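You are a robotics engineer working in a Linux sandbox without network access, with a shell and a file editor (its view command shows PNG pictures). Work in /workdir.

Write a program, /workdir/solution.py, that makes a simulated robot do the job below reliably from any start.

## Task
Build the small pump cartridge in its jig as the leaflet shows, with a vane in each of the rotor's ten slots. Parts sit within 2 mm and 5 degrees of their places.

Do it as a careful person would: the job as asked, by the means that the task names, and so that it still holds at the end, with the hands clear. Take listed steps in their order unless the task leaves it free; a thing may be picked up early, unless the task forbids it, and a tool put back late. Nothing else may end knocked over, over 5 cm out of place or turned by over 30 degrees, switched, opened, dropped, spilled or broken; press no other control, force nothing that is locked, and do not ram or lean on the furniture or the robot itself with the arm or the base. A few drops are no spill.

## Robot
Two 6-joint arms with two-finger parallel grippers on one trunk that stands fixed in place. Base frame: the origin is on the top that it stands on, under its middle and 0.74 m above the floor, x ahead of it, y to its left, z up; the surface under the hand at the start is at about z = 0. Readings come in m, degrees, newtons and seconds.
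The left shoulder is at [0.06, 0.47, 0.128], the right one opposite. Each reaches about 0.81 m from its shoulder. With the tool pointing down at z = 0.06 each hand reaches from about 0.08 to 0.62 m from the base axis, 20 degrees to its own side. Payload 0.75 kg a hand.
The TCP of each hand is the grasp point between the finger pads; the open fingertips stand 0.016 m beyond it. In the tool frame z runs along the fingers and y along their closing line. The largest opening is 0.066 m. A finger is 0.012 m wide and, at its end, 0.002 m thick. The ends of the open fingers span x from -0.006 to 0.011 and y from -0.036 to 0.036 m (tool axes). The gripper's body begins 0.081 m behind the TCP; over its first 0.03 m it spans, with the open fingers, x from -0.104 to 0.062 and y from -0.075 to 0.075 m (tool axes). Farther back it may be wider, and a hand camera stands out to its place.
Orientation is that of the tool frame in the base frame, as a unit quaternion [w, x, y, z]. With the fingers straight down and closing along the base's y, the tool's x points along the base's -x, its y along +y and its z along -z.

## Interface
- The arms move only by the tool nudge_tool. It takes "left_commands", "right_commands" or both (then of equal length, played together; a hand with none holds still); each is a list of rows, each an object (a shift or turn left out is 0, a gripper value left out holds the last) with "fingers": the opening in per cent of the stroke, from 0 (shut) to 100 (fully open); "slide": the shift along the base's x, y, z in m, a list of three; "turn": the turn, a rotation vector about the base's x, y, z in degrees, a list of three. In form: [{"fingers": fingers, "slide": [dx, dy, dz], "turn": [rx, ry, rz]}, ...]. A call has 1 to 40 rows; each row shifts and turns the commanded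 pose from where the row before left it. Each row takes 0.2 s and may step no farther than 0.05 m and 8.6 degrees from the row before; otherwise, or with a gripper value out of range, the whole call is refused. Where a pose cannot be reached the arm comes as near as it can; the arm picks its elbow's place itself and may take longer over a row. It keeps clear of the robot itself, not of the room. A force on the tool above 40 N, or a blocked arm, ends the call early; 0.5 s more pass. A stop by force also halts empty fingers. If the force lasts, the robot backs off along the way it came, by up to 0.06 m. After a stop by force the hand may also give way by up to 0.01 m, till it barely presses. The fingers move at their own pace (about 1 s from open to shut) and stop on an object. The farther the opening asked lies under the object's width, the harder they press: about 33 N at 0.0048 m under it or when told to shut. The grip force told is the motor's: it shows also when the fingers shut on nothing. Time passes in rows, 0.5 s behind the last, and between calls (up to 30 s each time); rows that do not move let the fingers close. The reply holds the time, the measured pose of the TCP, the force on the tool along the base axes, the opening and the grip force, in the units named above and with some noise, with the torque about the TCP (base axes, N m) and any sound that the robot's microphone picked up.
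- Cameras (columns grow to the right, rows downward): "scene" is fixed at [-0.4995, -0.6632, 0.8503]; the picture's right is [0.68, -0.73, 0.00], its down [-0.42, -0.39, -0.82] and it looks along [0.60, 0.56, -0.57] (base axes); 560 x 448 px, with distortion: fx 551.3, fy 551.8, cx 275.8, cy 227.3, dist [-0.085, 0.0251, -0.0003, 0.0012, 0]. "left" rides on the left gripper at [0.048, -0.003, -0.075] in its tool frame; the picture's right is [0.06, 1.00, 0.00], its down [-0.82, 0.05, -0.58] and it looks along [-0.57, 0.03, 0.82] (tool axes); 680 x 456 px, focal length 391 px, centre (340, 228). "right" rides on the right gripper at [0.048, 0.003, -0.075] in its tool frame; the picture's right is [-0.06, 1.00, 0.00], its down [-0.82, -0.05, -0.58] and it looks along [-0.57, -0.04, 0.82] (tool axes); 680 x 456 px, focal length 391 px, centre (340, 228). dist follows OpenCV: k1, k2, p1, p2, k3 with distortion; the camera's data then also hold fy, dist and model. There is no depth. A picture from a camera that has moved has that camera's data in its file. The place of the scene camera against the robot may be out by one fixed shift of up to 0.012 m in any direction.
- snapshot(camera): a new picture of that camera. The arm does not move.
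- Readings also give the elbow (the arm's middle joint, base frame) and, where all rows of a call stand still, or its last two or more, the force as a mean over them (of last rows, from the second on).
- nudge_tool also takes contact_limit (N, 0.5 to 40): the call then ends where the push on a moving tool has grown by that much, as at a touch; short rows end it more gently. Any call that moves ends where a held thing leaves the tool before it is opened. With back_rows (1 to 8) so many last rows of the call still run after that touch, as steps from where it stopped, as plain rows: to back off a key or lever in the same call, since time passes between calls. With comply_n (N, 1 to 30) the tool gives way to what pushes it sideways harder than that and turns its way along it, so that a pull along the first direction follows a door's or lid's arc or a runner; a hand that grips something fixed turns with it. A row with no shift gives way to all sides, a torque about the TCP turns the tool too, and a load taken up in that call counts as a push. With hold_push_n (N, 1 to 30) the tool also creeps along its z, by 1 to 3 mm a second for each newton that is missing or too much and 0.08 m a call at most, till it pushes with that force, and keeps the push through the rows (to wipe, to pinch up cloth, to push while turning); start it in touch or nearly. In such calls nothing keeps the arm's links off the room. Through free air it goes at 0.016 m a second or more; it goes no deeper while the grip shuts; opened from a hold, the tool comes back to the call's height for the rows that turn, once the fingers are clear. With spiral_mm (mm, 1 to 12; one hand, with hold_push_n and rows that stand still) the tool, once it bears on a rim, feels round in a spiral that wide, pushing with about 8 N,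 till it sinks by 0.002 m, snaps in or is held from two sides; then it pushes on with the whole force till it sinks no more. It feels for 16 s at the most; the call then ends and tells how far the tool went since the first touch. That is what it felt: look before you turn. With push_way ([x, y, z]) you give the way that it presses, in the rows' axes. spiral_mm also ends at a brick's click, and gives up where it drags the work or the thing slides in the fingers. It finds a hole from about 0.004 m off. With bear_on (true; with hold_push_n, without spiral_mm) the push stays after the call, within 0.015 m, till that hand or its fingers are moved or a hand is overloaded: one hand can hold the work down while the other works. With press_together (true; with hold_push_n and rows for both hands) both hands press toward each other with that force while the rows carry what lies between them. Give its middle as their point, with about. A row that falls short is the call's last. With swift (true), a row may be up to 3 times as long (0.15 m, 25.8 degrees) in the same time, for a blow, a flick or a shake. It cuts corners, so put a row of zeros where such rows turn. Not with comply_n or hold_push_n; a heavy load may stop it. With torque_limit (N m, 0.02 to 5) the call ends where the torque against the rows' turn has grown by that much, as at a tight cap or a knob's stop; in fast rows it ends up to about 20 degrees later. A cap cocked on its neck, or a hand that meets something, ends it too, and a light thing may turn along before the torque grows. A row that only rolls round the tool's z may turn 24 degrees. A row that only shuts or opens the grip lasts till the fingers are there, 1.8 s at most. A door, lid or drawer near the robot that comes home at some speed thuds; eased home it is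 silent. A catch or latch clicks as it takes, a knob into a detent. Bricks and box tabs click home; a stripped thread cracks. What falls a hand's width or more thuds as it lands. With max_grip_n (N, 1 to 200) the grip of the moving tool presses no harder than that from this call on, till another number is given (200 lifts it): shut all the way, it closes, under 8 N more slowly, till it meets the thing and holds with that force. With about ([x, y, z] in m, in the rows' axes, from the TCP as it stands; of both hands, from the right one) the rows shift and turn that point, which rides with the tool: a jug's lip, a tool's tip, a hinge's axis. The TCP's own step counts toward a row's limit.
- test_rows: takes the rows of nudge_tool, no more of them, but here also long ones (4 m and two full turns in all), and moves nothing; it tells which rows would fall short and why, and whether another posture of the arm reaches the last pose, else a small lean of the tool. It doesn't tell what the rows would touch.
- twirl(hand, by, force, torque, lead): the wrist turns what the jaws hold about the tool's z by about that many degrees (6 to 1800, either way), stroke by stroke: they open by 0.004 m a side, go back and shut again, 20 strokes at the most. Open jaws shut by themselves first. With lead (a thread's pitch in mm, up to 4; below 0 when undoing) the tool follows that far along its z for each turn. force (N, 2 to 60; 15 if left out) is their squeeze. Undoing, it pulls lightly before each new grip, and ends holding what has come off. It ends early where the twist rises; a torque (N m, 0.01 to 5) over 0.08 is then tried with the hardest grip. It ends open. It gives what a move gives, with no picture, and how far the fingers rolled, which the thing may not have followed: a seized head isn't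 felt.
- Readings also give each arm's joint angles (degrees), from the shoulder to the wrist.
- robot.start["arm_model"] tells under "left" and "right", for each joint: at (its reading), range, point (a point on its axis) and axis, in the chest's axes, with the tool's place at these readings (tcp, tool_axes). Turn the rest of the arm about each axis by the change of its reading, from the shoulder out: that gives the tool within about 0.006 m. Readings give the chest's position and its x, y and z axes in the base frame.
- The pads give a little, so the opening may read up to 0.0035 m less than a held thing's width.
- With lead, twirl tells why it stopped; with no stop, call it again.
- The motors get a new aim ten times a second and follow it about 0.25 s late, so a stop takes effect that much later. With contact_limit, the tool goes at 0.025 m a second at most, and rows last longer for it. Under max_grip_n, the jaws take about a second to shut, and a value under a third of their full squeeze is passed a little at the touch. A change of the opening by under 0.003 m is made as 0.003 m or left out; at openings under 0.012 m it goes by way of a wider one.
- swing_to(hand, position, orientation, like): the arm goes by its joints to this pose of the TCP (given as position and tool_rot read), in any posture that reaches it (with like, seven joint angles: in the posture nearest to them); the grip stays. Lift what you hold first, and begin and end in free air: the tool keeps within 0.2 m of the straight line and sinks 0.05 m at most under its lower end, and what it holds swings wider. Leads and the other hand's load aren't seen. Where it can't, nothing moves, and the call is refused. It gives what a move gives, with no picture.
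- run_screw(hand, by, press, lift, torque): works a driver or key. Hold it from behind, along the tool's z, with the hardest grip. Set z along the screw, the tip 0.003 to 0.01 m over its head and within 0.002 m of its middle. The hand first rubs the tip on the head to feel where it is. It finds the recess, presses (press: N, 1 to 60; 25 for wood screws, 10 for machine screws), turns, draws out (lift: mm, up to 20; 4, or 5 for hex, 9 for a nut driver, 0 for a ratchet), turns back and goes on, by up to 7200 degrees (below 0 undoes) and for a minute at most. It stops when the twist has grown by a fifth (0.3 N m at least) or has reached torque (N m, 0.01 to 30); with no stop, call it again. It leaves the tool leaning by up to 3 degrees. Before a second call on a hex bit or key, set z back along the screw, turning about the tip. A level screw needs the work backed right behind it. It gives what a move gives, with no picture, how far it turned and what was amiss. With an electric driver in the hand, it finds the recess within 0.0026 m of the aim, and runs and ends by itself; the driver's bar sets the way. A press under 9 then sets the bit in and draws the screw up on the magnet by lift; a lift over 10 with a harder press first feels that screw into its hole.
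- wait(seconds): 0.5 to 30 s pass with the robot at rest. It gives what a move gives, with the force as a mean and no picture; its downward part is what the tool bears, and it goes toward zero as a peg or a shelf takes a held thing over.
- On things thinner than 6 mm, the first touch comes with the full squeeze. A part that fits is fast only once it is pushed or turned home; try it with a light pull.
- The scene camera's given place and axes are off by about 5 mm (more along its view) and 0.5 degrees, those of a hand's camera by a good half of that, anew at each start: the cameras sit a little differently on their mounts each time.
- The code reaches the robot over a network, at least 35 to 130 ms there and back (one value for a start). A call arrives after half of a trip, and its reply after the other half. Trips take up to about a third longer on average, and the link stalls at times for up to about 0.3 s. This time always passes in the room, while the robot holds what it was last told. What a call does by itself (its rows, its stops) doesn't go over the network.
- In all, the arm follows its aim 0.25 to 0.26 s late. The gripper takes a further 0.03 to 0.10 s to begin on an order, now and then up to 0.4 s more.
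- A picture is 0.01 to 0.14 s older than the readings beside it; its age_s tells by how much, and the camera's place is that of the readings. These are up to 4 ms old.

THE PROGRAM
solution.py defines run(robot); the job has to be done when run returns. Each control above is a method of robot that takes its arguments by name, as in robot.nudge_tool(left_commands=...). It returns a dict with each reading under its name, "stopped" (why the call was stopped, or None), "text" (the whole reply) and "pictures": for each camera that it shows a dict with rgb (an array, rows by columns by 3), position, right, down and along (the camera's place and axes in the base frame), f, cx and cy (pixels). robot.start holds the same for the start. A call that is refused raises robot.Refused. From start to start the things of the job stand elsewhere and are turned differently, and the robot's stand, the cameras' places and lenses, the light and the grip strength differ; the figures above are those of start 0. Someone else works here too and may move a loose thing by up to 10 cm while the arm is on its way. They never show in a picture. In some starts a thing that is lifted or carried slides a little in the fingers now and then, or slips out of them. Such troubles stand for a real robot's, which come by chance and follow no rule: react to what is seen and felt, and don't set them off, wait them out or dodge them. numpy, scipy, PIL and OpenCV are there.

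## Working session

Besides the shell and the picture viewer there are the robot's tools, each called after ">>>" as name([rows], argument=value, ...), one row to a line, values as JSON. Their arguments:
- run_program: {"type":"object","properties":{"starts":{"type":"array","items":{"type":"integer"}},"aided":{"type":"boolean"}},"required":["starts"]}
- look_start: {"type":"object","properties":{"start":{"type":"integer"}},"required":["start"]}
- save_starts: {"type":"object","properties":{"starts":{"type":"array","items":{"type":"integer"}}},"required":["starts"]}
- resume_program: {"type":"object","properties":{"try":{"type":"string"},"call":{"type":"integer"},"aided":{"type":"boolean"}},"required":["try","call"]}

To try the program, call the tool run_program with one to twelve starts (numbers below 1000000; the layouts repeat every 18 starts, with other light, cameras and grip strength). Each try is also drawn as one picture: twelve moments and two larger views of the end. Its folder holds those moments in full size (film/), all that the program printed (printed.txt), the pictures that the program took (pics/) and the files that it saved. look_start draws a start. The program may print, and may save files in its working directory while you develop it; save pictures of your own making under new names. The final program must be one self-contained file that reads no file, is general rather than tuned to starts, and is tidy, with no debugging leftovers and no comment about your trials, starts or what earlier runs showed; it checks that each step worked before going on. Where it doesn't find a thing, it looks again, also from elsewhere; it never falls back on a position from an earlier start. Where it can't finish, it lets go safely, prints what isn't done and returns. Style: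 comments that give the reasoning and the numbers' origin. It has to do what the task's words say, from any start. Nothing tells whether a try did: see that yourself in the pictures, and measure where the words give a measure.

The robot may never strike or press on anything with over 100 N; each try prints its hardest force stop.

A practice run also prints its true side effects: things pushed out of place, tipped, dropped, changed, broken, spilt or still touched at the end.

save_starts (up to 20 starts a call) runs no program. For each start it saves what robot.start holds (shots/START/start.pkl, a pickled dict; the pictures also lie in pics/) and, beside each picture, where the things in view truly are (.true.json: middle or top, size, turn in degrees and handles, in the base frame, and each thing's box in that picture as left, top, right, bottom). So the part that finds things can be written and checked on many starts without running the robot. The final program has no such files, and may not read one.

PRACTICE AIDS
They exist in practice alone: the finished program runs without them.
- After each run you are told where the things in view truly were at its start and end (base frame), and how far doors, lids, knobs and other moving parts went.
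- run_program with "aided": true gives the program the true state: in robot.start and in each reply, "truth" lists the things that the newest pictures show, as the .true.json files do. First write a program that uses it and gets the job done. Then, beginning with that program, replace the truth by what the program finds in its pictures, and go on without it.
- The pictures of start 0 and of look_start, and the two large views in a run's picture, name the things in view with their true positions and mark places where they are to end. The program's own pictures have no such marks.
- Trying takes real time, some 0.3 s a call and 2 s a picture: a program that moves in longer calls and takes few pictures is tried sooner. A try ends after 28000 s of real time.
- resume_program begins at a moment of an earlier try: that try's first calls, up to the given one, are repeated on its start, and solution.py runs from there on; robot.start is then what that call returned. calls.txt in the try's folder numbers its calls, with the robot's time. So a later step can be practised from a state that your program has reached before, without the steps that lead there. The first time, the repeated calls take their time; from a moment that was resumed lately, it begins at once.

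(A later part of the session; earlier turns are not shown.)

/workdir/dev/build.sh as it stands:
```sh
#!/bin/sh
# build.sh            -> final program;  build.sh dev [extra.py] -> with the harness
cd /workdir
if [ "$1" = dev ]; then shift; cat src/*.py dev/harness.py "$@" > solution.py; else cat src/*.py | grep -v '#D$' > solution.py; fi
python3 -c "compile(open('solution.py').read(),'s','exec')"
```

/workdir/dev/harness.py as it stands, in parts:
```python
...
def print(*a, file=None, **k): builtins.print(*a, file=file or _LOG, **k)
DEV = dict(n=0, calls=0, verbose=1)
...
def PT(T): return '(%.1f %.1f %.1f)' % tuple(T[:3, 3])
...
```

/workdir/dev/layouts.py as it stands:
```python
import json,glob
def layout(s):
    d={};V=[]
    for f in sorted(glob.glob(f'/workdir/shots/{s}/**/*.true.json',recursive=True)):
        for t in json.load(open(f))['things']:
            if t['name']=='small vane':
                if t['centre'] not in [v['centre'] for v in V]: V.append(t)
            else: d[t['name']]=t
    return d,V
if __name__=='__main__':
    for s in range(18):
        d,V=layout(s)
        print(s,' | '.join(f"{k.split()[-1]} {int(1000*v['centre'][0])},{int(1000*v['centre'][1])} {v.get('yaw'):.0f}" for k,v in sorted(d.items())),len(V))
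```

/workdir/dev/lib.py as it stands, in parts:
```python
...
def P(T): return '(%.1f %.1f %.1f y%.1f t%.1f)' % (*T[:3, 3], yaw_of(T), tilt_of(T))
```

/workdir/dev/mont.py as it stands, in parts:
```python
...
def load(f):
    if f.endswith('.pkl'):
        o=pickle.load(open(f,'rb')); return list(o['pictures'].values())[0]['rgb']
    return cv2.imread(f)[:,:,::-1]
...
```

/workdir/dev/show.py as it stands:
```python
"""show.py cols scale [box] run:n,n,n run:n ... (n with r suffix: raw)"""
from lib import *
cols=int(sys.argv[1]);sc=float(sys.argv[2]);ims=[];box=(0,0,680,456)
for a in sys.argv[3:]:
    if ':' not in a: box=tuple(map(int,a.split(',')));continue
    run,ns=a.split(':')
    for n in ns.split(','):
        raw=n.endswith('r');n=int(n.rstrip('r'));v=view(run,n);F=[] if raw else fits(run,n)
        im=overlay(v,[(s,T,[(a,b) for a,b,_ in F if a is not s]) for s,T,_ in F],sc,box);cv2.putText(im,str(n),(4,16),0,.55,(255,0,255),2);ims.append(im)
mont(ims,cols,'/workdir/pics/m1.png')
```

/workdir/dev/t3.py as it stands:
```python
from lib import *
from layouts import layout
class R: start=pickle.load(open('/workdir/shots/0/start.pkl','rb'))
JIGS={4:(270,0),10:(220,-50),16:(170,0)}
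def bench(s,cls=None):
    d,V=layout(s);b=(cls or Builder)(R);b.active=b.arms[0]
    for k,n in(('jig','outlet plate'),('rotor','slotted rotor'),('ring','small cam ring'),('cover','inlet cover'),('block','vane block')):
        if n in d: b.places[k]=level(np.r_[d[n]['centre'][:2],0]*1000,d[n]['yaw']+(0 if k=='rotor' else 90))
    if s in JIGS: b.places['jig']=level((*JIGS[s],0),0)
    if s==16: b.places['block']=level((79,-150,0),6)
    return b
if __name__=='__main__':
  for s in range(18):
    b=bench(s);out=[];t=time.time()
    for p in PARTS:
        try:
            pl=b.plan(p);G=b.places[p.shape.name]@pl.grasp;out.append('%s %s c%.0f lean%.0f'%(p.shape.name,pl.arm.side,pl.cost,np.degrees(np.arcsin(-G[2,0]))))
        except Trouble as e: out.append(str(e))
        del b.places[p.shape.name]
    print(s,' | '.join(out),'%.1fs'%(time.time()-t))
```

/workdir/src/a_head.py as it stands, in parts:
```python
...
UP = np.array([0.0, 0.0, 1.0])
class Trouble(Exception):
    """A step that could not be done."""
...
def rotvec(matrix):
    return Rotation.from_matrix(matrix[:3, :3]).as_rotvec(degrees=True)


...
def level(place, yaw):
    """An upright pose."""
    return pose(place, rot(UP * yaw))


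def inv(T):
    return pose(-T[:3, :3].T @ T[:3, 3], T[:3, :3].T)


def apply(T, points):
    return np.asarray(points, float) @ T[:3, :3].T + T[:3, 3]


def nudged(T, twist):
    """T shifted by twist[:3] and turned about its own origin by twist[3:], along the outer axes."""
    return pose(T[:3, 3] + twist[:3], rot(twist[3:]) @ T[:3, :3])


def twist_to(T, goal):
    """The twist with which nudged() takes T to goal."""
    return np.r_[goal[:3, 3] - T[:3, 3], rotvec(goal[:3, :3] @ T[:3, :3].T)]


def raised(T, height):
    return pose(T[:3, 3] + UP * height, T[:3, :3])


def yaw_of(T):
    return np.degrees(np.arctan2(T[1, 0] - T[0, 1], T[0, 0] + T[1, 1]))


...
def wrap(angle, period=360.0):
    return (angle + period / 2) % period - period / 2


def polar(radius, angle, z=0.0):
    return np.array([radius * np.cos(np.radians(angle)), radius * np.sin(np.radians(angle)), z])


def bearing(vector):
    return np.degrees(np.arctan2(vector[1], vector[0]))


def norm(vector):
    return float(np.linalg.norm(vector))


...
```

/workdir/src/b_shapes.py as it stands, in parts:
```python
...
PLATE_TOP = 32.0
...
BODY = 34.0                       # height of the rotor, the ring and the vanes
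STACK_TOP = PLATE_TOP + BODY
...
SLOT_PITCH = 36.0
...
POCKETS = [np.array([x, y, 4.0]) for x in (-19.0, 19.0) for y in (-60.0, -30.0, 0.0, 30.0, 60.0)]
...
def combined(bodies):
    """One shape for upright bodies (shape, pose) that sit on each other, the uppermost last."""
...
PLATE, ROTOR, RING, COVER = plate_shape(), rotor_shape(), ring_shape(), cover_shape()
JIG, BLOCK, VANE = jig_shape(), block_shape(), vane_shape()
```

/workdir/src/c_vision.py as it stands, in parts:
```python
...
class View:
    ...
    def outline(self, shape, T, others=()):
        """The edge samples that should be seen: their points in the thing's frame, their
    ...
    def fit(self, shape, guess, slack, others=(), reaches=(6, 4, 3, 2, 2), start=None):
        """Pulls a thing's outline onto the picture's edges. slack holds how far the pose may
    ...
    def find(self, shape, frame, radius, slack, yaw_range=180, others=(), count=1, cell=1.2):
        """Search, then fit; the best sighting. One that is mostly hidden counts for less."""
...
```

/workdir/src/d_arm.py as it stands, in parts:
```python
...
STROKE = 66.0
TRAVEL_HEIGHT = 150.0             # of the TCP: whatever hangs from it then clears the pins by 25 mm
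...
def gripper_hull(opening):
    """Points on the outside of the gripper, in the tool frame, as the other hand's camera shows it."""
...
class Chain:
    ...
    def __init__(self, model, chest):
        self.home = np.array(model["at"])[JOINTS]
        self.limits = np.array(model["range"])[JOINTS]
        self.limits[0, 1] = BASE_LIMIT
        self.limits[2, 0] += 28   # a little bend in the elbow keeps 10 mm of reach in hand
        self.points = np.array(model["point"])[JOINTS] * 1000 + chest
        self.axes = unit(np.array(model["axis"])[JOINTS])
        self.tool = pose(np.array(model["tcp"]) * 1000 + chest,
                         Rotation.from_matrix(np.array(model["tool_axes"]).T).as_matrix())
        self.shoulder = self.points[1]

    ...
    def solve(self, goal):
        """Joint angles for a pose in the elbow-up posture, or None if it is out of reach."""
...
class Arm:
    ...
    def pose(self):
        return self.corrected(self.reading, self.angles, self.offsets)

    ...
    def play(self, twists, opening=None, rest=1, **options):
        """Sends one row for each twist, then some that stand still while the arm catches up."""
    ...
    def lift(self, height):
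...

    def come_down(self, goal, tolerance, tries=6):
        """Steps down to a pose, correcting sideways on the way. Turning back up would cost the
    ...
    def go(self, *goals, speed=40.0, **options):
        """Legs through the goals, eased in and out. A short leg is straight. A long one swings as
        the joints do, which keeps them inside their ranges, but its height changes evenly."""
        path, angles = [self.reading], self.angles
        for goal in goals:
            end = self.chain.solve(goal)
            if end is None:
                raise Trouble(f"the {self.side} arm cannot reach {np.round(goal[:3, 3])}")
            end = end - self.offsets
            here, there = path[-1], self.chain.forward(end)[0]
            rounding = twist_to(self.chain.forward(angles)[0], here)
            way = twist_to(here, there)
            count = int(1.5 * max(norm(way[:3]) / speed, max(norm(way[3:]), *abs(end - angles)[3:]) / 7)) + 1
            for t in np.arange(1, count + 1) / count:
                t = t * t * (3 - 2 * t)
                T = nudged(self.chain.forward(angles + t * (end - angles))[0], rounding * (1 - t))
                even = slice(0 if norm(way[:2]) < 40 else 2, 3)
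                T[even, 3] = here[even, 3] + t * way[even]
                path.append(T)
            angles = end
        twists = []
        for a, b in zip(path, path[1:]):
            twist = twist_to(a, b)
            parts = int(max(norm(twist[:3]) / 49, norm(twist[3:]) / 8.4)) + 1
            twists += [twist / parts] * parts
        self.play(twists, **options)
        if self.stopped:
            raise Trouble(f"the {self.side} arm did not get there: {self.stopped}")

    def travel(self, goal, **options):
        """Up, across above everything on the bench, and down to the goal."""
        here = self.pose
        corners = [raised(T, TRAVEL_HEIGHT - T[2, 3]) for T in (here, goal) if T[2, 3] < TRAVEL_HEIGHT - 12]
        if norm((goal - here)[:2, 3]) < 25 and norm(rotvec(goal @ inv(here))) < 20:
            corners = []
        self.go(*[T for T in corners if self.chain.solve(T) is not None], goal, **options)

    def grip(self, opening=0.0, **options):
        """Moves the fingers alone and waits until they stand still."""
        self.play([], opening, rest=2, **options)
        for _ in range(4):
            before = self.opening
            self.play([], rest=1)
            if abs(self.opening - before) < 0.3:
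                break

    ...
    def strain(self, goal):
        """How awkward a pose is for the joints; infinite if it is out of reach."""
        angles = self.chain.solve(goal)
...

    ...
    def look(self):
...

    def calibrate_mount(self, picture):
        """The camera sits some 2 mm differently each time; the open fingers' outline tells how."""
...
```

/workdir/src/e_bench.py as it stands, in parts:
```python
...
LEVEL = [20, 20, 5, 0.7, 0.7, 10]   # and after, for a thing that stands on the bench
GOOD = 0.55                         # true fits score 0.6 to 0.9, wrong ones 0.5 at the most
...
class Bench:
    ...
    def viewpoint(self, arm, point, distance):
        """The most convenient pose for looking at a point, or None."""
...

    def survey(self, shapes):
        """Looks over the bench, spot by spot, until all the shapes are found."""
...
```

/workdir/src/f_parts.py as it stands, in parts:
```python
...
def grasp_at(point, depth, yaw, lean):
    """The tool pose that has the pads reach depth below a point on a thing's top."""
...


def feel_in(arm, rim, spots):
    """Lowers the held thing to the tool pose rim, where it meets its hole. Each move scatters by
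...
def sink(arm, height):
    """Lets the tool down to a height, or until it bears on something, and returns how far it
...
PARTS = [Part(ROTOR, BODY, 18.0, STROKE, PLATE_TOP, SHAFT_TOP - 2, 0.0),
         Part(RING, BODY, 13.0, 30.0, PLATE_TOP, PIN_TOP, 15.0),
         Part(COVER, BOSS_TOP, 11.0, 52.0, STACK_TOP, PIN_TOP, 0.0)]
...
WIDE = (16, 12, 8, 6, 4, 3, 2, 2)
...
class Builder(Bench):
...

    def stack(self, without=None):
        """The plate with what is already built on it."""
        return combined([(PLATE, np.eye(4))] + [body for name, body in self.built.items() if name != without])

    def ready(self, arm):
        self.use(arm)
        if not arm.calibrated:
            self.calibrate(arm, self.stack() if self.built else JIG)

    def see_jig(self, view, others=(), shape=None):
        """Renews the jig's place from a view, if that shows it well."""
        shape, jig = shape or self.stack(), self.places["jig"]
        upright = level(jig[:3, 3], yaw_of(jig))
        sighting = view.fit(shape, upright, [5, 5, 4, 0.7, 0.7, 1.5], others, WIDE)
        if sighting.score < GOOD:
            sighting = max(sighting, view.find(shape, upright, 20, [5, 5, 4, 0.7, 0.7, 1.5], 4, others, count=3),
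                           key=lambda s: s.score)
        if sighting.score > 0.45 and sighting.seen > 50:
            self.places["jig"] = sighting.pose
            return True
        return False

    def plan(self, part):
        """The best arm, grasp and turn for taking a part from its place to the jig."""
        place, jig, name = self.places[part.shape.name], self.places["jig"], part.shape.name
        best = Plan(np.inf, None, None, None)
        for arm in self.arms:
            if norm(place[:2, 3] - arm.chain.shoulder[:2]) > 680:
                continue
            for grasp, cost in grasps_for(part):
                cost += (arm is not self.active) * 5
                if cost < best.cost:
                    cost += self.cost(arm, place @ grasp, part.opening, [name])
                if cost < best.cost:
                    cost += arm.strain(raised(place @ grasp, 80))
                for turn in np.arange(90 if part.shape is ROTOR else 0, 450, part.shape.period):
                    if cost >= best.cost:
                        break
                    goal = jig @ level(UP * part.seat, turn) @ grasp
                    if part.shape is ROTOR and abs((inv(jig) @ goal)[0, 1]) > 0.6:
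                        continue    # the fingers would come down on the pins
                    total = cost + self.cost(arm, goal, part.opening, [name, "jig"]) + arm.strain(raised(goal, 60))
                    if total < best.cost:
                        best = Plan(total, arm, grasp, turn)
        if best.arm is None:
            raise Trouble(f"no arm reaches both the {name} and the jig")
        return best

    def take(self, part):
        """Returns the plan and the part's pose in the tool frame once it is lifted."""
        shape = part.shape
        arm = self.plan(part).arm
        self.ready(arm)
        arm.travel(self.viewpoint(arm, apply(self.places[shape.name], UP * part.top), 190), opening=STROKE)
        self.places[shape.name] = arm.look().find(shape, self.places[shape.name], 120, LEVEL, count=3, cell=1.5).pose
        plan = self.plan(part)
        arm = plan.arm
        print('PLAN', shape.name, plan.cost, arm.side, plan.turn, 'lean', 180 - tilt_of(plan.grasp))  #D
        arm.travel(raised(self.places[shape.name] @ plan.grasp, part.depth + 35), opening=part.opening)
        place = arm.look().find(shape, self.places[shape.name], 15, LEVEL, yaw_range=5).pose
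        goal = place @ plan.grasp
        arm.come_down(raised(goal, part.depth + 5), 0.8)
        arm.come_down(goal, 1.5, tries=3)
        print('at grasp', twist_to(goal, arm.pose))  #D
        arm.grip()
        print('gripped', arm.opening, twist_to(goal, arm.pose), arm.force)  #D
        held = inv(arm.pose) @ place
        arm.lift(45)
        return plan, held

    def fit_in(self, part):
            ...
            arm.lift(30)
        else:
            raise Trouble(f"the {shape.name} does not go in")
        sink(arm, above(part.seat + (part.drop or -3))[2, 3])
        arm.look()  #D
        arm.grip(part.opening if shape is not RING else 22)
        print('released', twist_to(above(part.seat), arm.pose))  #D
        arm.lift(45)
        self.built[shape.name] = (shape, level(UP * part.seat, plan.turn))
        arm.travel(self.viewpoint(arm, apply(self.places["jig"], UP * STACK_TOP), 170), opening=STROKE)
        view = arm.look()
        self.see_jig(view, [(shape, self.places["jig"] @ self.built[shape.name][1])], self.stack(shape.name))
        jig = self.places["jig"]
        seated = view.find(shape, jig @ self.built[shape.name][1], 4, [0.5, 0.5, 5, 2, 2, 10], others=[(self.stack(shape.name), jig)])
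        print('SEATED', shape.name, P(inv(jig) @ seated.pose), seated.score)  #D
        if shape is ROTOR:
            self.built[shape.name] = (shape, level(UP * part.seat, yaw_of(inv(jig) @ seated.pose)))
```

```bash
cd /workdir && python3 - <<'EOF'
p='src/d_arm.py';s=open(p).read()
s=s.replace("self.limits[2, 0] += 28   # a little bend in the elbow keeps 10 mm of reach in hand","self.limits[2, 0] += 33   # this bend in the elbow keeps 15 mm of reach in hand for the command's lead")
s=s.replace('''        self.play(twists, **options)
        if self.stopped:
            raise Trouble(f"the {self.side} arm did not get there: {self.stopped}")
''','''        self.play(twists, **options)
''')
old=s[s.index("    def travel(self"):s.index("    def grip(self")]
new='''    def travel(self, goal, **options):
        """Up, across above everything on the bench, and down to the goal. At the edge of its
        reach the arm may break off a row; it then goes on from there."""
        for _ in range(4):
            here = self.pose
            corners = [raised(T, TRAVEL_HEIGHT - T[2, 3]) for T in (here, goal) if T[2, 3] < TRAVEL_HEIGHT - 12]
            if norm((goal - here)[:2, 3]) < 25 and norm(rotvec(goal @ inv(here))) < 20:
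                corners = []
            self.go(*[T for T in corners if self.chain.solve(T) is not None], goal, **options)
            if not self.stopped or norm((goal - self.pose)[:3, 3]) < 20:
                return
        raise Trouble(f"the {self.side} arm does not get there: {self.stopped}")

'''
s=s.replace(old,new)
open(p,'w').write(s)

p='src/f_parts.py';s=open(p).read()
old=s[s.index("    def stack(self"):s.index("    def ready(self")]
new='''    def stack(self):
        """The plate with what is built on it. Once the ring is on, the rotor is left out, as it turns."""
        return combined([(PLATE, np.eye(4))] + [body for name, body in self.built.items()
                                                if name != "rotor" or "ring" not in self.built])

    def seated(self, name):
        shape, seat = self.built[name]
        return shape, self.places["jig"] @ seat

'''
s=s.replace(old,new)
old=s[s.index("    def see_jig(self"):s.index("    def plan(self")]
new='''    def see_jig(self, view, others=()):
        """Renews the jig's place from a view, if that shows it well."""
        shape, jig = self.stack(), self.places["jig"]
        upright, slack = level(jig[:3, 3], yaw_of(jig)), [5, 5, 4, 0.7, 0.7, 1.5]
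        others = list(others) + ([self.seated("rotor")] if "ring" in self.built else [])
        if len(view.outline(shape, upright, others)[0]) < 60:
            return False
        sighting = view.fit(shape, upright, slack, others, WIDE)
        if sighting.score < GOOD:
            sighting = max(sighting, view.find(shape, upright, 20, slack, 4, others, count=3), key=lambda s: s.score)
        if sighting.score < 0.45 or sighting.seen < 50:
            return False
        self.places["jig"] = sighting.pose
        return True

    def see_rotor(self, view, others=()):
        """Renews the rotor's turn on the shaft, and its place within the play of its bore."""
        shape, guess = self.seated("rotor")
        centred = self.places["jig"] @ level(UP * PLATE_TOP, yaw_of(self.built["rotor"][1]))
        sighting = view.find(shape, centred, 2, [0.5, 0.5, 0.5, 0.4, 0.4, 10], others=[(self.stack(), self.places["jig"]), *others])
        self.built["rotor"] = shape, inv(self.places["jig"]) @ sighting.pose
        return sighting

'''
s=s.replace(old,new)
old=s[s.index("        self.built[shape.name] = (shape, level(UP * part.seat, plan.turn))"):]
new='''        below, seat = self.stack(), level(UP * part.seat, plan.turn)
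        arm.travel(self.viewpoint(arm, apply(self.places["jig"], UP * STACK_TOP), 170), opening=STROKE)
        view = arm.look()
        jig = self.places["jig"]
        others = [(below, jig)] + [self.seated("rotor")] * (shape is RING) if self.built else [(below, jig)]
        seated = view.find(shape, jig @ seat, 6, [2, 2, 5, 2, 2, 10], others=others)
        print('SEATED', shape.name, P(inv(jig) @ seated.pose), seated.score)  #D
        self.built[shape.name] = (shape, level(UP * part.seat, yaw_of(inv(jig) @ seated.pose)) if shape is ROTOR else seat)
        self.see_jig(view)
        if shape is RING:
            self.see_rotor(view)
'''
s=s.replace(old,new)
open(p,'w').write(s)
EOF
cat > src/g_vanes.py <<'EOF'


# ---------------------------------------------------------------- the vanes
# Every vane goes in at the same side of the ring, where the cam leaves the most room and the
# slot lies in the arm's own plane, so that the shoulder's and elbow's errors run along the slot.
# The vane then serves as a handle to turn the next slot there.

VANE_GRIP = 8.0                    # how far the pads reach down a vane
VANE_OPENING = 16.0
SLOT_AIM, SLOT_HOME = 27.4, 25.8   # radii of a vane's middle: halfway in its room, and at the slot's foot
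LEANS = (-22, -15, -28, -34, -8, 0)   # leaning back, the camera sees under the fingers and the arm reaches farther
Station = namedtuple("Station", "arm bearing way")


def vane_grasp(lean):
    return grasp_at(UP * BODY, VANE_GRIP, 0, lean)


def in_slot(frame, slot, radius, height):
    """A vane's pose at a slot's bearing. Its x points inward, so the camera stays outside."""
    return frame @ level(polar(radius, slot, height), slot + 180)


class Assembler(Builder):

    def __init__(self, robot):
        super().__init__(robot)
        self.stock = list(range(len(POCKETS)))
        self.filled = []    # bearings of the filled slots, on the rotor

    def in_pocket(self, number, side=0):
        return self.places["block"] @ level(POCKETS[number], side)

    def pocket_cost(self, arm, number, lean):
        """How awkward it is to take a vane, and the side from which it is best done."""
        goals = {side: self.in_pocket(number, side) @ vane_grasp(lean) for side in (0, 180)}
        return min((self.cost(arm, goal, VANE_OPENING, ["block"]) + arm.strain(raised(goal, 50)), side)
                   for side, goal in goals.items())

    def slot_cost(self, arm, slot, turn, lean):
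        jig = self.places["jig"]
        entry = in_slot(jig, slot, SLOT_AIM, STACK_TOP + 20) @ vane_grasp(lean)
        end = in_slot(jig, slot + turn, SLOT_HOME, STACK_TOP - 10) @ vane_grasp(lean)
        cost = sum(self.cost(arm, T, VANE_OPENING, ["jig"]) for T in (entry, end))
        if cost == np.inf or abs(arm.chain.solve(entry) - arm.chain.solve(end)).max() > 180:
            return np.inf
        askew = wrap(yaw_of(jig) + slot - bearing(arm.chain.shoulder - jig[:3, 3]), 180)
        return cost + 0.3 * abs(askew) + 0.3 * abs(wrap(slot - 90, 180)) + 0.3 * abs(lean - LEANS[0])

    def choose_station(self):
        """The arm, the bearing and the way of turning that suit all the vanes best."""
        options = []
        for arm in self.arms:
            pockets = np.array([[self.pocket_cost(arm, number, lean)[0] for lean in LEANS] for number in self.stock])
            if np.isfinite(pockets).any():
                for slot in [side + off for side in (-90, 90) for off in range(-30, 31, 10)]:
                    for way in (-1, 1):
                        slots = [self.slot_cost(arm, slot, way * SLOT_PITCH, lean) for lean in LEANS]
                        options.append((np.minimum((pockets + slots).min(1), 500).sum(), Station(arm, slot, way)))
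        cost, station = min(options, key=lambda option: option[0], default=(np.inf, None))
        if cost >= 500 * len(self.stock):
            raise Trouble("no arm reaches both the vanes and the jig")
        print('STATION', cost / len(self.stock), station.arm.side, station.bearing, station.way)  #D
        return station

    def next_slot(self, station):
        """The empty slot nearest to the station: its bearing on the rotor and in the jig."""
        turn = yaw_of(self.built["rotor"][1])
        return min(((slot, station.bearing + wrap(slot + turn - station.bearing))
                    for slot in np.arange(10) * SLOT_PITCH if slot not in self.filled),
                   key=lambda pair: abs(pair[1] - station.bearing))

    def take_vane(self, station):
        arm = station.arm
        slot = self.next_slot(station)[1]
        slots = {lean: self.slot_cost(arm, slot, station.bearing + station.way * SLOT_PITCH - slot, lean) for lean in LEANS}
        cost, number, side, lean = min((cost + slots[lean], number, side, lean) for number in self.stock for lean in LEANS
                                       for cost, side in [self.pocket_cost(arm, number, lean)])
        print('VANE', number, 'cost', round(cost), 'side', side, 'lean', lean)  #D
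        grasp = vane_grasp(lean)
        arm.travel(raised(self.in_pocket(number, side) @ grasp, 35), opening=VANE_OPENING)
        view = arm.look()
        block = view.find(BLOCK, self.places["block"], 15, LEVEL, 4, [(VANE, self.in_pocket(n)) for n in self.stock])
        self.places["block"] = block.pose
        vane = view.fit(VANE, self.in_pocket(number, side), [1, 1, 0.3, 0.5, 0.5, 2], [(BLOCK, block.pose)])
        goal = vane.pose @ grasp
        arm.come_down(raised(goal, VANE_GRIP + 6), 1.0)
        arm.come_down(goal, 0.8, tries=4)
        print('at grasp', twist_to(np.eye(4), inv(vane.pose) @ arm.pose @ inv(grasp)))  #D
        arm.grip()
        print('gripped', arm.opening, twist_to(np.eye(4), inv(vane.pose) @ arm.pose @ inv(grasp)), arm.force)  #D
        # The pads set the vane's plane; only its place and turn in that plane are as they were seen.
        offset = twist_to(np.eye(4), grasp @ inv(arm.pose) @ vane.pose @ pose(UP * BODY) @ pose(-UP * BODY))
        held = inv(grasp) @ nudged(np.eye(4), offset * [1, 0, 1, 0, 1, 0])
        self.stock.remove(number)
        arm.lift(35)
        return held

    def put_vane(self, station, held):
        arm = station.arm
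        number, slot = self.next_slot(station)
        for attempt in range(4):
            arm.travel(in_slot(self.places["jig"], slot, SLOT_AIM, STACK_TOP + 22) @ inv(held))
            arm.come_down(in_slot(self.places["jig"], slot, SLOT_AIM, STACK_TOP + 10) @ inv(held), 2.0, tries=2)
            view = arm.look()
            vane = view.fit(VANE, view.tool @ held, [1.5, 0.3, 1.5, 0.7, 3, 0.5])
            print('held', arm.opening, twist_to(np.eye(4), inv(view.tool @ held) @ vane.pose))  #D
            self.see_jig(view, [(VANE, vane.pose)])
            self.see_rotor(view, [(VANE, vane.pose)])
            number, slot = self.next_slot(station)
            rotor = self.seated("rotor")[1]
            rim = in_slot(rotor, number, SLOT_AIM, BODY) @ inv(held)
            across, along = apply(rotor, polar(1, number + 90))[:2] - rotor[:2, 3], apply(rotor, polar(1, number))[:2] - rotor[:2, 3]
            print('slot', number, round(slot, 1), 'across', across)  #D
            if feel_in(arm, rim, [0 * across, 0.8 * across, -0.8 * across]):
                break
            arm.look()  #D
            arm.lift(25)
        else:
            raise Trouble("a vane does not go in")
        lowest = apply(rim, gripper_hull(0))[:, 2].min() - rim[2, 3]
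        height = apply(rotor, UP * BODY)[2] + 3 - lowest
        sink(arm, height)
        turn = station.bearing + station.way * SLOT_PITCH - slot
        depth = rim[2, 3] - height
        poses = [in_slot(rotor, number + t * turn, SLOT_AIM + t * (SLOT_HOME - SLOT_AIM), BODY - depth) @ inv(held) for t in np.linspace(0, 1, 13)]
        twists = [twist_to(a, b) for a, b in zip(poses, poses[1:])]
        arm.play([arm.slack(twists[0])] + twists)
        print('turned', twist_to(np.eye(4), inv(poses[-1] @ held) @ arm.pose @ held), arm.force)  #D
        arm.look()  #D
        arm.grip(14)
        arm.lift(30)
        self.filled.append(number)
        self.built["rotor"] = ROTOR, self.built["rotor"][1] @ level((0, 0, 0), turn)
        view = arm.look()
        self.see_jig(view)
        self.see_rotor(view)

    def fit_vanes(self):
        station = self.choose_station()
        self.ready(station.arm)
        while len(self.filled) < 10:
            self.put_vane(station, self.take_vane(station))
EOF
cat > dev/t5.py <<'EOF'
from t3 import *
for s in range(18):
    b=bench(s,Assembler);t=time.time()
    for k in('rotor','ring'): del b.places[k]
    b.active=b.arms[1]
    try:
        st=b.choose_station();slots={l:b.slot_cost(st.arm,st.bearing,st.way*36,l) for l in LEANS}
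        print(s,PT(b.places['jig']) if 0 else b.places['jig'][:2,3],b.places['block'][:2,3],[('%d:%.0f'%min(((l,b.pocket_cost(st.arm,n,l)[0]+slots[l]) for l in LEANS),key=lambda p:p[1])) for n in range(10)],'%.1fs'%(time.time()-t))
    except Trouble as e: print(s,e)
EOF
cd dev; python3 t5.py; python3 t3.py
```

```text
STATION 23.758965120529478 right -110 1
0 [270.  50.] [ 193. -118.] ['-8:23', '0:24', '-22:25', '-22:25', '-22:25', '-15:21', '-8:22', '0:24', '0:24', '-22:25'] 2.5s
STATION 32.34729884396439 right -110 1
1 [270.  50.] [129. -11.] ['-28:31', '-34:30', '-34:32', '-34:39', '-28:51', '-22:25', '-22:25', '-22:27', '-22:30', '-22:34'] 2.3s
STATION 25.45976199099683 left -80 -1
2 [270. 150.] [308. -15.] ['-22:41', '-8:24', '-15:23', '-15:22', '-15:23', '-28:38', '-22:21', '-22:20', '-22:21', '-22:21'] 2.6s
STATION 30.342493522900146 left 90 1
3 [220. 150.] [142.  -4.] ['-34:33', '-34:33', '-34:33', '-34:34', '-34:34', '-22:26', '-22:27', '-22:27', '-22:28', '-22:28'] 2.3s
STATION 22.886745405916482 right -90 -1
4 [270.   0.] [ 198. -204.] ['-22:22', '-15:23', '-8:23', '0:24', '-22:26', '-22:22', '-22:22', '-15:22', '-8:22', '0:23'] 2.0s
STATION 29.95007438756702 right -100 1
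5 [270. 150.] [245. -80.] ['-34:29', '-34:29', '-34:29', '-34:29', '-34:30', '-34:27', '-34:29', '-34:29', '-34:30', '-34:39'] 2.6s
STATION 25.307394904187653 right -110 1
6 [270.  50.] [ 148. -114.] ['-28:29', '-22:25', '-22:25', '-22:25', '-22:24', '-22:26', '-22:25', '-22:25', '-22:25', '-22:24'] 1.9s
STATION 34.55362733355067 right -100 1
7 [270. 150.] [140.  39.] ['-34:36', '-34:34', '-34:33', '-34:31', '-34:31', '-34:30', '-34:30', '-34:29', '-34:29', '-34:62'] 2.4s
STATION 25.10239472829002 right -110 1
8 [270.  50.] [ 160. -137.] ['-22:26', '-22:25', '-22:25', '-22:25', '-22:25', '-22:26', '-22:25', '-22:25', '-22:25', '-22:24'] 1.9s
STATION 28.98082519269071 right -100 1
9 [270. 150.] [257. -91.] ['-34:29', '-34:29', '-34:29', '-34:29', '-34:29', '-34:27', '-34:27', '-34:29', '-34:30', '-34:33'] 2.6s
STATION 27.046619453083537 right -110 1
10 [220. -50.] [ 108. -229.] ['-22:28', '-22:28', '-22:27', '-22:27', '-22:26', '-22:28', '-22:27', '-22:27', '-22:26', '-22:26'] 1.9s
STATION 75.75658550444868 left 120 1
11 [270. 150.] [235. -15.] ['0:52', '-15:29', '-22:27', '-22:27', '0:25', '-22:inf', '0:25', '0:24', '-8:24', '-8:24'] 2.4s
STATION 29.366846307248533 right -100 1
12 [270. 150.] [242. -86.] ['-34:30', '-34:30', '-34:29', '-34:29', '-34:29', '-34:30', '-34:30', '-34:29', '-34:29', '-34:29'] 2.6s
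STATION 21.400269120726048 right -110 1
13 [270.  50.] [ 260. -174.] ['-22:22', '-22:22', '-15:22', '-15:22', '-8:23', '-22:21', '-22:21', '-22:21', '-22:21', '-22:21'] 2.1s
STATION 26.62370984213802 right -90 1
14 [220. 100.] [ 231. -116.] ['-22:27', '-22:27', '-22:27', '-22:27', '-22:26', '-15:27', '-15:27', '-15:26', '-15:26', '-22:26'] 2.4s
STATION 19.936897777795785 right -110 1
15 [270.  50.] [ 353. -126.] ['-22:19', '-22:19', '-22:19', '-22:19', '-22:19', '-22:26', '-22:21', '-22:19', '-22:19', '-22:19'] 2.1s
STATION 39.25926520536887 right -90 1
16 [170.   0.] [  79. -150.] ['-28:34', '-34:34', '-34:39', '-34:47', '-34:54', '-22:33', '-22:32', '-28:33', '-34:34', '-22:52'] 1.7s
STATION 23.475439169739033 right -110 1
17 [270.  50.] [ 205. -136.] ['-8:23', '0:24', '0:24', '-22:25', '-22:25', '-22:21', '-15:21', '-8:22', '0:24', '0:24'] 2.7s
0 rotor left c7 lean0 | ring left c19 lean-18 | cover left c26 lean0 2.3s
1 rotor left c64 lean0 | ring left c12 lean0 | cover left c30 lean0 1.0s
2 rotor left c30 lean-32 | ring left c43 lean0 | cover left c10 lean0 2.0s
3 rotor left c11 lean0 | ring left c11 lean0 | cover left c13 lean0 1.3s
4 rotor right c43 lean0 | ring left c8 lean0 | cover left c31 lean0 1.9s
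5 rotor left c29 lean-32 | ring left c11 lean0 | cover left c10 lean0 1.6s
6 rotor left c7 lean0 | ring left c8 lean0 | cover left c43 lean0 0.9s
7 rotor left c10 lean0 | ring left c15 lean0 | cover left c26 lean0 1.9s
8 rotor left c7 lean0 | ring left c10 lean0 | cover left c39 lean0 0.9s
9 rotor left c32 lean0 | ring left c13 lean0 | cover left c20 lean-18 1.2s
10 rotor right c12 lean0 | ring left c27 lean-32 | cover left c17 lean10 3.8s
11 rotor left c11 lean0 | ring left c14 lean0 | cover left c41 lean0 1.3s
12 rotor left c11 lean0 | ring left c26 lean-18 | cover left c24 lean0 3.1s
13 rotor left c30 lean-32 | ring left c9 lean0 | cover left c60 lean0 1.4s
14 rotor left c13 lean0 | ring left c11 lean0 | cover left c33 lean-32 1.7s
15 rotor left c26 lean-25 | ring left c9 lean0 | cover left c42 lean0 1.4s
16 rotor left c19 lean-18 | ring left c21 lean-18 | cover left c15 lean-18 4.8s
17 rotor left c9 lean0 | ring left c15 lean-18 | cover left c16 lean0 1.2s
```

```bash
cd /workdir && cat >> dev/harness.py <<'EOF'
def save_state(b, name):
    d = dict(places=b.places, built={k: v[1] for k, v in b.built.items()}, stock=b.stock, filled=b.filled, active=b.active.side,
             arms=[dict(offsets=a.offsets, mount=a.mount, lead=a.lead, calibrated=a.calibrated) for a in b.arms])
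    pickle.dump(d, open(name + '.pkl', 'wb')); print('STATE', name, 'time', b.active.reply['time_s'])
def load_state(b, path):
    d = pickle.load(open(path, 'rb')); S = {s.name: s for s in (ROTOR, RING, COVER)}
    b.places, b.stock, b.filled = d['places'], d['stock'], d['filled']; b.built = {k: (S[k], v) for k, v in d['built'].items()}
    for a, s in zip(b.arms, d['arms']):
        a.__dict__.update(s)
        if a.side == d['active']: b.active = a
EOF
cat > dev/x6.py <<'EOF'

def run(robot):
    b=Assembler(robot)
    try:
        for a in b.arms: a.calibrate_mount(robot.start['pictures'][a.side])
        DEV['verbose']=0
        b.survey([JIG,ROTOR,RING,COVER,BLOCK]);print({k:P(v) for k,v in b.places.items()})
        b.ready(b.plan(PARTS[0]).arm)
        DEV['verbose']=1
        for part in PARTS[:2]: b.fit_in(part)
        station=b.choose_station();b.ready(station.arm);b.active.play([]);save_state(b,'ringed')
        for k in range(3): b.put_vane(station,b.take_vane(station))
        print('time',b.active.reply['time_s'],time.process_time())
    except Exception: print(traceback.format_exc())
EOF
dev/build.sh dev dev/x6.py
```

```text
(no output)
```

>>> run_program(starts=[0,5])

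```text
start 0: the program ran to its end; ended at 417 s after 246 calls; force stops 0; side effects: none; picture: runs/019_start0/film.png
truly, at the start (base frame, m): slotted rotor middle [0.333, 0.179, 0.017], turned 109.0 degrees; small cam ring middle [0.122, 0.123, 0.017], turned 135.0 degrees; inlet cover middle [0.39, 0.047, 0.014], turned 22.0 degrees; small vane middle [0.156, -0.067, 0.021], turned 19.0 degrees; small vane middle [0.166, -0.096, 0.021], turned 19.0 degrees; small vane middle [0.175, -0.124, 0.021], turned 19.0 degrees; small vane middle [0.185, -0.152, 0.021], turned 19.0 degrees; small vane middle [0.195, -0.181, 0.021], turned 19.0 degrees; small vane middle [0.192, -0.055, 0.021], turned 19.0 degrees; small vane middle [0.201, -0.083, 0.021], turned 19.0 degrees; small vane middle [0.211, -0.112, 0.021], turned 19.0 degrees; small vane middle [0.221, -0.14, 0.021], turned 19.0 degrees; small vane middle [0.231, -0.168, 0.021], turned 19.0 degrees; outlet plate middle [0.27, 0.05, 0.041], turned -90.0 degrees; leaflet middle [0.573, 0.087, 0.133], turned -91.0 degrees; vane block middle [0.193, -0.118, 0.008], turned -71.0 degrees
truly, at the end (base frame, m): slotted rotor middle [0.314, 0.263, 0.017], turned 100.0 degrees; small cam ring middle [0.27, 0.05, 0.049], turned 89.0 degrees; inlet cover middle [0.39, 0.047, 0.014], turned 22.0 degrees; small vane middle [0.287, 0.034, 0.033], turned -37.0 degrees; small vane middle [0.166, -0.095, 0.021], turned 18.0 degrees; small vane middle [0.176, -0.123, 0.021], turned 18.0 degrees; small vane middle [0.185, -0.152, 0.021], turned 18.0 degrees; small vane middle [0.195, -0.18, 0.021], turned 18.0 degrees; small vane middle [0.276, 0.036, 0.033], turned -38.0 degrees; small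 vane middle [0.212, -0.111, 0.021], turned 18.0 degrees; small vane middle [0.221, -0.14, 0.021], turned 18.0 degrees; small vane middle [0.231, -0.168, 0.021], turned 18.0 degrees; outlet plate middle [0.27, 0.05, 0.041], turned -91.0 degrees; vane block middle [0.194, -0.117, 0.008], turned -72.0 degrees; leaflet middle [0.573, 0.087, 0.133], turned -91.0 degrees; lid middle [0.62, 0.61, 0.153], turned -80.0 degrees

start 5: the program ran to its end; ended at 257 s after 154 calls; force stops 0; side effects: none; picture: runs/019_start5/film.png
truly, at the start (base frame, m): slotted rotor middle [0.04, 0.198, 0.017], turned -147.0 degrees; small cam ring middle [0.302, 0.461, 0.017], turned -63.0 degrees; inlet cover middle [0.293, 0.291, 0.014], turned 155.0 degrees; small vane middle [0.205, -0.033, 0.021], turned 23.0 degrees; small vane middle [0.216, -0.06, 0.021], turned 23.0 degrees; small vane middle [0.228, -0.088, 0.021], turned 23.0 degrees; small vane middle [0.24, -0.116, 0.021], turned 23.0 degrees; small vane middle [0.251, -0.143, 0.021], turned 23.0 degrees; small vane middle [0.24, -0.018, 0.021], turned 23.0 degrees; small vane middle [0.251, -0.045, 0.021], turned 23.0 degrees; small vane middle [0.263, -0.073, 0.021], turned 23.0 degrees; small vane middle [0.275, -0.101, 0.021], turned 23.0 degrees; small vane middle [0.286, -0.128, 0.021], turned 23.0 degrees; outlet plate middle [0.27, 0.15, 0.041], turned -90.0 degrees; vane block middle [0.245, -0.08, 0.008], turned -67.0 degrees; leaflet middle [0.535, 0.079, 0.133], turned -71.0 degrees
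truly, at the end (base frame, m): slotted rotor middle [0.27, 0.15, 0.049], turned -127.0 degrees; small cam ring middle [0.27, 0.15, 0.049], turned -91.0 degrees; inlet cover middle [0.293, 0.291, 0.014], turned 155.0 degrees; small vane middle [0.205, -0.033, 0.021], turned 23.0 degrees; small vane middle [0.216, -0.06, 0.021], turned 23.0 degrees; small vane middle [0.228, -0.088, 0.021], turned 23.0 degrees; small vane middle [0.24, -0.116, 0.021], turned 23.0 degrees; small vane middle [0.251, -0.143, 0.021], turned 23.0 degrees; small vane middle [0.24, -0.018, 0.021], turned 23.0 degrees; small vane middle [0.251, -0.045, 0.021], turned 23.0 degrees; small vane middle [0.263, -0.073, 0.021], turned 23.0 degrees; small vane middle [0.275, -0.101, 0.021], turned 23.0 degrees; small vane middle [0.286, -0.128, 0.021], turned 23.0 degrees; outlet plate middle [0.27, 0.15, 0.041], turned -91.0 degrees; vane block middle [0.245, -0.08, 0.008], turned -67.0 degrees; leaflet middle [0.535, 0.079, 0.133], turned -71.0 degrees
```

```bash
cd /workdir && for s in 0 5; do sed -n '/SEATED ring/,$p' runs/019_start$s/log.txt | cut -c1-150; done
```

```text
SEATED ring (1.5 -0.3 30.5 y-0.7 t2.7) 0.5899324142218875
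 v28 fit jig (281.4 51.4 0.9 y-1.1 t0.9) sc 0.56 n353
 v28 find rotor (279.4 51.8 33.2 y45.7 t0.9) sc 0.13 n289
STATION 27.24248237743231 right -110 1
 v29 find jig (264.1 50.7 3.3 y-2.9 t2.1) sc 0.68 n440
 v30 find jig (278.9 46.0 0.2 y-2.3 t0.6) sc 0.63 n422
 v31 find jig (275.3 46.0 4.7 y-2.3 t0.6) sc 0.69 n447
 v32 find jig (276.2 45.3 4.4 y-0.8 t0.6) sc 0.68 n447
 v33 find jig (275.7 44.8 2.3 y-1.1 t0.5) sc 0.68 n407
STATE ringed time 249.2
VANE 4 cost 18 side 180 lean -22
 v34 find block (198.3 -120.3 2.8 y19.1 t0.1) sc 0.63 n55
 v34 fit vane (160.5 -69.8 6.9 y-159.9 t0.5) sc 0.62 n77
at grasp [ 0.15  0.82 -1.08  0.33 -0.03 -0.08]
gripped 1.8 [ 0.81 -0.67 -1.43 -0.07 -0.3  -0.15] [1.4 0.9 5.9]
 v35 fit vane (272.8 18.5 81.2 y81.8 t2.2) sc 0.67 n82
held 1.8 [ 0.47  0.03  0.45  0.21 -2.02 -0.07]
 v35 fit jig (275.5 44.8 2.8 y-0.8 t0.6) sc 0.63 n234
 v35 find rotor (275.9 43.6 35.3 y65.3 t0.7) sc 0.18 n187
slot 180.0 -113.9 across [ 0.91 -0.42]
  entry [ 0.49 -0.77  0.51 -0.26 -0.18 -0.3 ]
  feel [ 0. -0.] [ 0.2   0.58 -7.02 -0.01 -0.17 -0.08] [0. 1. 3.]
  sink 13.4 13.4 (264.7 19.7 102.9) [0. 1. 3.]
  sink -0.2 0.0 (264.1 19.1 89.3) [-1.3  0.8  3.7]
turned [-2.36  2.52 -2.48  1.76  1.34  0.53] [-5.5 -8.6 -1.4]
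 v37 fit jig (276.0 44.8 3.1 y-2.1 t0.6) sc 0.57 n232
 v37 find rotor (276.8 46.8 35.6 y115.5 t0.4) sc 0.17 n159
VANE 9 cost 13 side 180 lean -22
 v38 find block (197.7 -120.2 2.5 y18.9 t0.9) sc 0.83 n132
 v38 fit vane (196.8 -57.1 7.3 y-161.0 t0.8) sc 0.74 n85
at grasp [-0.18  0.11 -1.75 -0.06 -0.05  0.06]
gripped 1.8 [-0.22 -0.02 -1.84 -0.1  -0.04  0.28] [-1.3 -3.   1.9]
 v39 fit vane (270.2 19.0 84.9 y78.9 t1.8) sc 0.69 n79
held 1.8 [ 0.18 -0.16  0.76 -0.14 -1.21 -0.28]
 v39 fit jig (275.5 44.4 2.7 y-0.8 t0.7) sc 0.63 n245
 v39 find rotor (275.3 43.2 35.1 y100.2 t0.7) sc 0.12 n205
slot 144.0 -114.9 across [ 0.9  -0.43]
  entry [-0.26 -0.36 -0.39 -0.15  0.02  0.27]
  feel [ 0. -0.] [-0.76  0.17 -9.61 -0.07  0.25 -0.06] [1.2 1.9 2.2]
  sink 10.4 10.4 (262.2 18.5 99.7) [1.2 1.9 2.2]
  sink 2.7 0.0 (262.4 19.1 92.0) [0.9 1.3 3.5]
  sink 0.5 -2.7 (262.4 18.8 89.8) [0.8 0.4 3.6]
turned [-1.78  4.02 -4.57  1.92  1.41 -0.08] [-5.  -8.7 -1.2]
 v41 fit jig (275.8 44.8 2.8 y-0.5 t0.6) sc 0.57 n231
 v41 find rotor (276.1 46.1 35.0 y145.6 t0.7) sc 0.13 n156
VANE 8 cost 14 side 180 lean -22
 v42 find block (197.4 -120.6 2.4 y18.8 t0.8) sc 0.79 n162
 v42 fit vane (206.3 -85.9 6.8 y-161.1 t0.7) sc 0.72 n84
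at grasp [ 0.89  0.21 -0.98  0.25 -0.15 -0.34]
gripped 1.8 [ 0.81  0.28 -1.18  0.43 -0.17 -0.65] [0.3 0.  5.3]
 v43 fit vane (268.0 19.8 79.4 y73.0 t1.6) sc 0.74 n83
held 1.8 [ 0.8   0.14  0.39  0.22 -1.97 -0.41]
 v43 fit jig (275.5 44.6 2.6 y-0.9 t0.7) sc 0.60 n241
 v43 find rotor (277.1 43.7 34.6 y161.9 t0.5) sc 0.15 n177
slot 72.0 -125.2 across [ 0.81 -0.59]
  entry [ 0.86  0.06  2.73 -0.04 -0.08 -0.42]
  feel [ 0. -0.] [-1.04  0.62 -7.15  0.05  0.31  0.23] [0.  0.8 3. ]
  sink 13.4 13.4 (260.1 22.5 102.3) [0.  0.8 3. ]
  sink -0.2 0.0 (259.7 23.1 88.7) [0.8 0.7 2.9]
turned [-2.78  4.98  4.93  2.52  0.96  0.48] [-4.1 -5.9  0.3]
 v45 fit jig (276.0 44.8 3.0 y-0.2 t0.5) sc 0.62 n241
 v45 find rotor (275.9 45.2 35.4 y-163.0 t0.5) sc 0.14 n192
time 416.8 18.05445158
SEATED ring (0.1 -0.6 32.2 y-0.9 t1.7) 0.5075676137344863
 v28 fit jig (276.0 153.4 0.8 y-0.6 t0.3) sc 0.49 n337
 v28 find jig (276.0 153.4 0.8 y-0.6 t0.3) sc 0.50 n337
 v28 find rotor (276.0 152.9 33.3 y16.7 t0.6) sc 0.81 n284
STATION 37.75060001081391 right -110 1
 v29 find jig (268.1 155.6 5.3 y-2.6 t1.8) sc 0.38 n446
 v30 find jig (267.2 155.9 4.7 y-2.3 t1.7) sc 0.36 n447
 v31 find jig (266.6 155.5 4.6 y-2.7 t1.7) sc 0.36 n447
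 v32 find jig (263.4 156.7 6.2 y-1.1 t1.5) sc 0.54 n423
 v33 find jig (266.1 155.3 3.8 y-3.0 t1.7) sc 0.32 n412
Traceback (most recent call last):
  File "solution.py", line 1244, in run
    station=b.choose_station();b.ready(station.arm);b.active.play([]);save_state(b,'ringed')
                               ~~~~~~~^^^^^^^^^^^^^
  File "solution.py", line 915, in ready
    self.calibrate(arm, self.stack() if self.built else JIG)
    ~~~~~~~~~~~~~~^^^^^^^^^^^^^^^^^^^^^^^^^^^^^^^^^^^^^^^^^^
  File "solution.py", line 807, in calibrate
    raise Trouble(f"the {arm.side} camera does not show the {shape.name} well")
<run_path>.Trouble: the right camera does not show the jig well
```

```bash
cd /workdir && sed -n '4,14p' runs/019_start0/log.txt | cut -c1-150; python3 dev/show.py 3 1.6 190,60,490,320 019_start5:28,29,32,28r,29r,32r
```

```text
 v15 find rotor (343.3 180.1 1.2 y1.7 t0.6) sc 0.75 n290
PLAN rotor 8.87646301381486 left 414.0 lean 0.0
 v16 find rotor (351.3 192.3 1.4 y-3.3 t0.6) sc 0.01 n254
at grasp [ 0.03 -0.27  1.33 -0.09 -0.18  0.18]
gripped 0.0 [-0.67  0.32  0.5  -0.03 -0.08  0.12] [ 2.  -1.4  3.1]
 v18 fit rotor (289.6 118.9 115.0 y47.2 t6.3) sc 0.03 n136
held 0.0 [ 4.33 -0.18  1.04  5.1  -0.89 -6.47]
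 v18 fit jig (279.8 51.7 2.1 y0.2 t0.3) sc 0.91 n157
 v19 fit rotor (277.4 53.1 83.9 y53.1 t5.6) sc 0.08 n138
held 0.0 [-1.62  0.65 -0.36  2.35  4.2  -0.6 ]
 v19 fit jig (280.2 51.2 1.4 y0.2 t0.3) sc 0.92 n105
```

View /workdir/pics/m1.png

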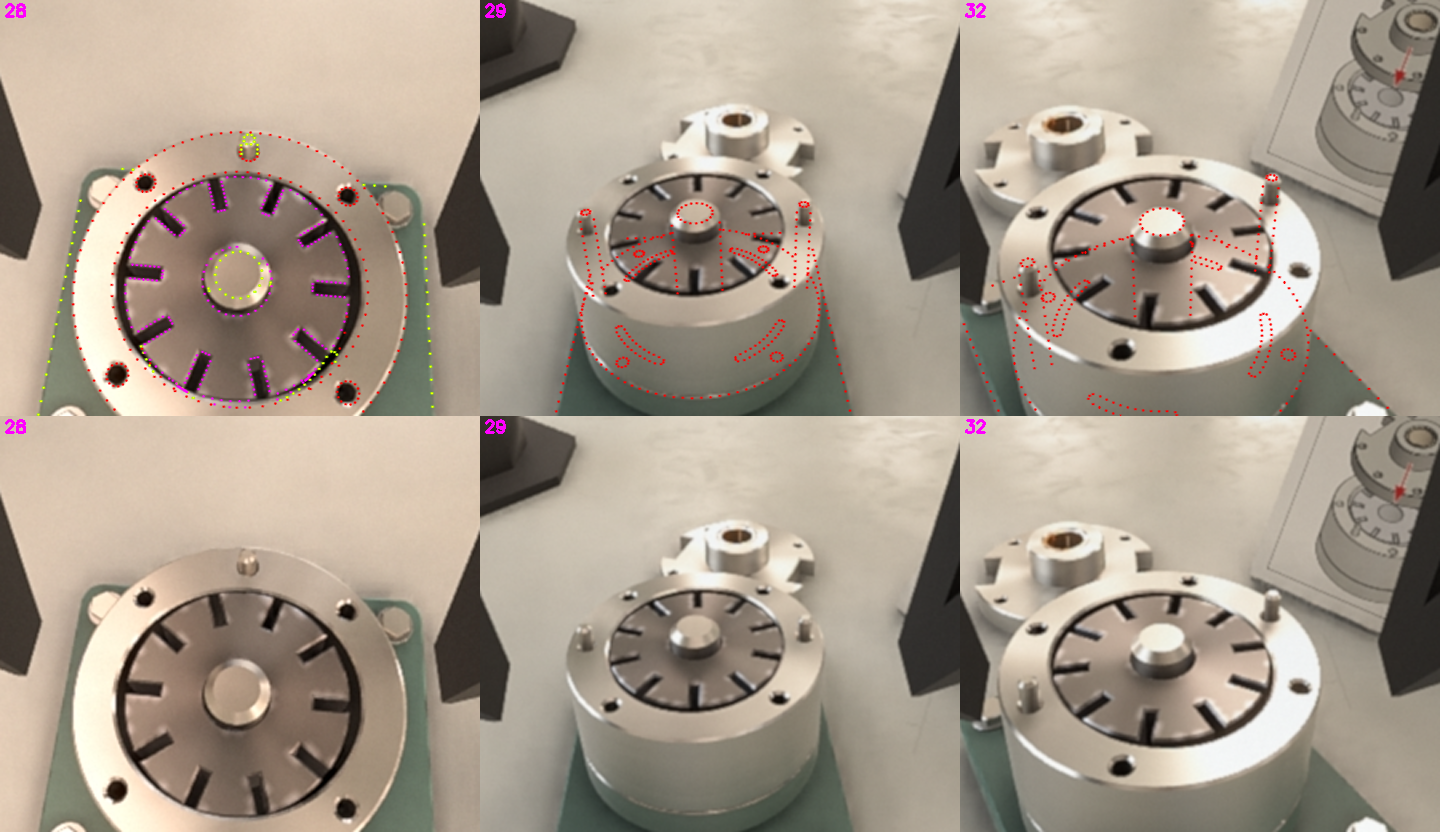

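```bash
cd /workdir && python3 dev/show.py 3 1.4 160,0,520,280 019_start0:34r,35r,36r,38,39r,41r
```

```text
(no output)
```

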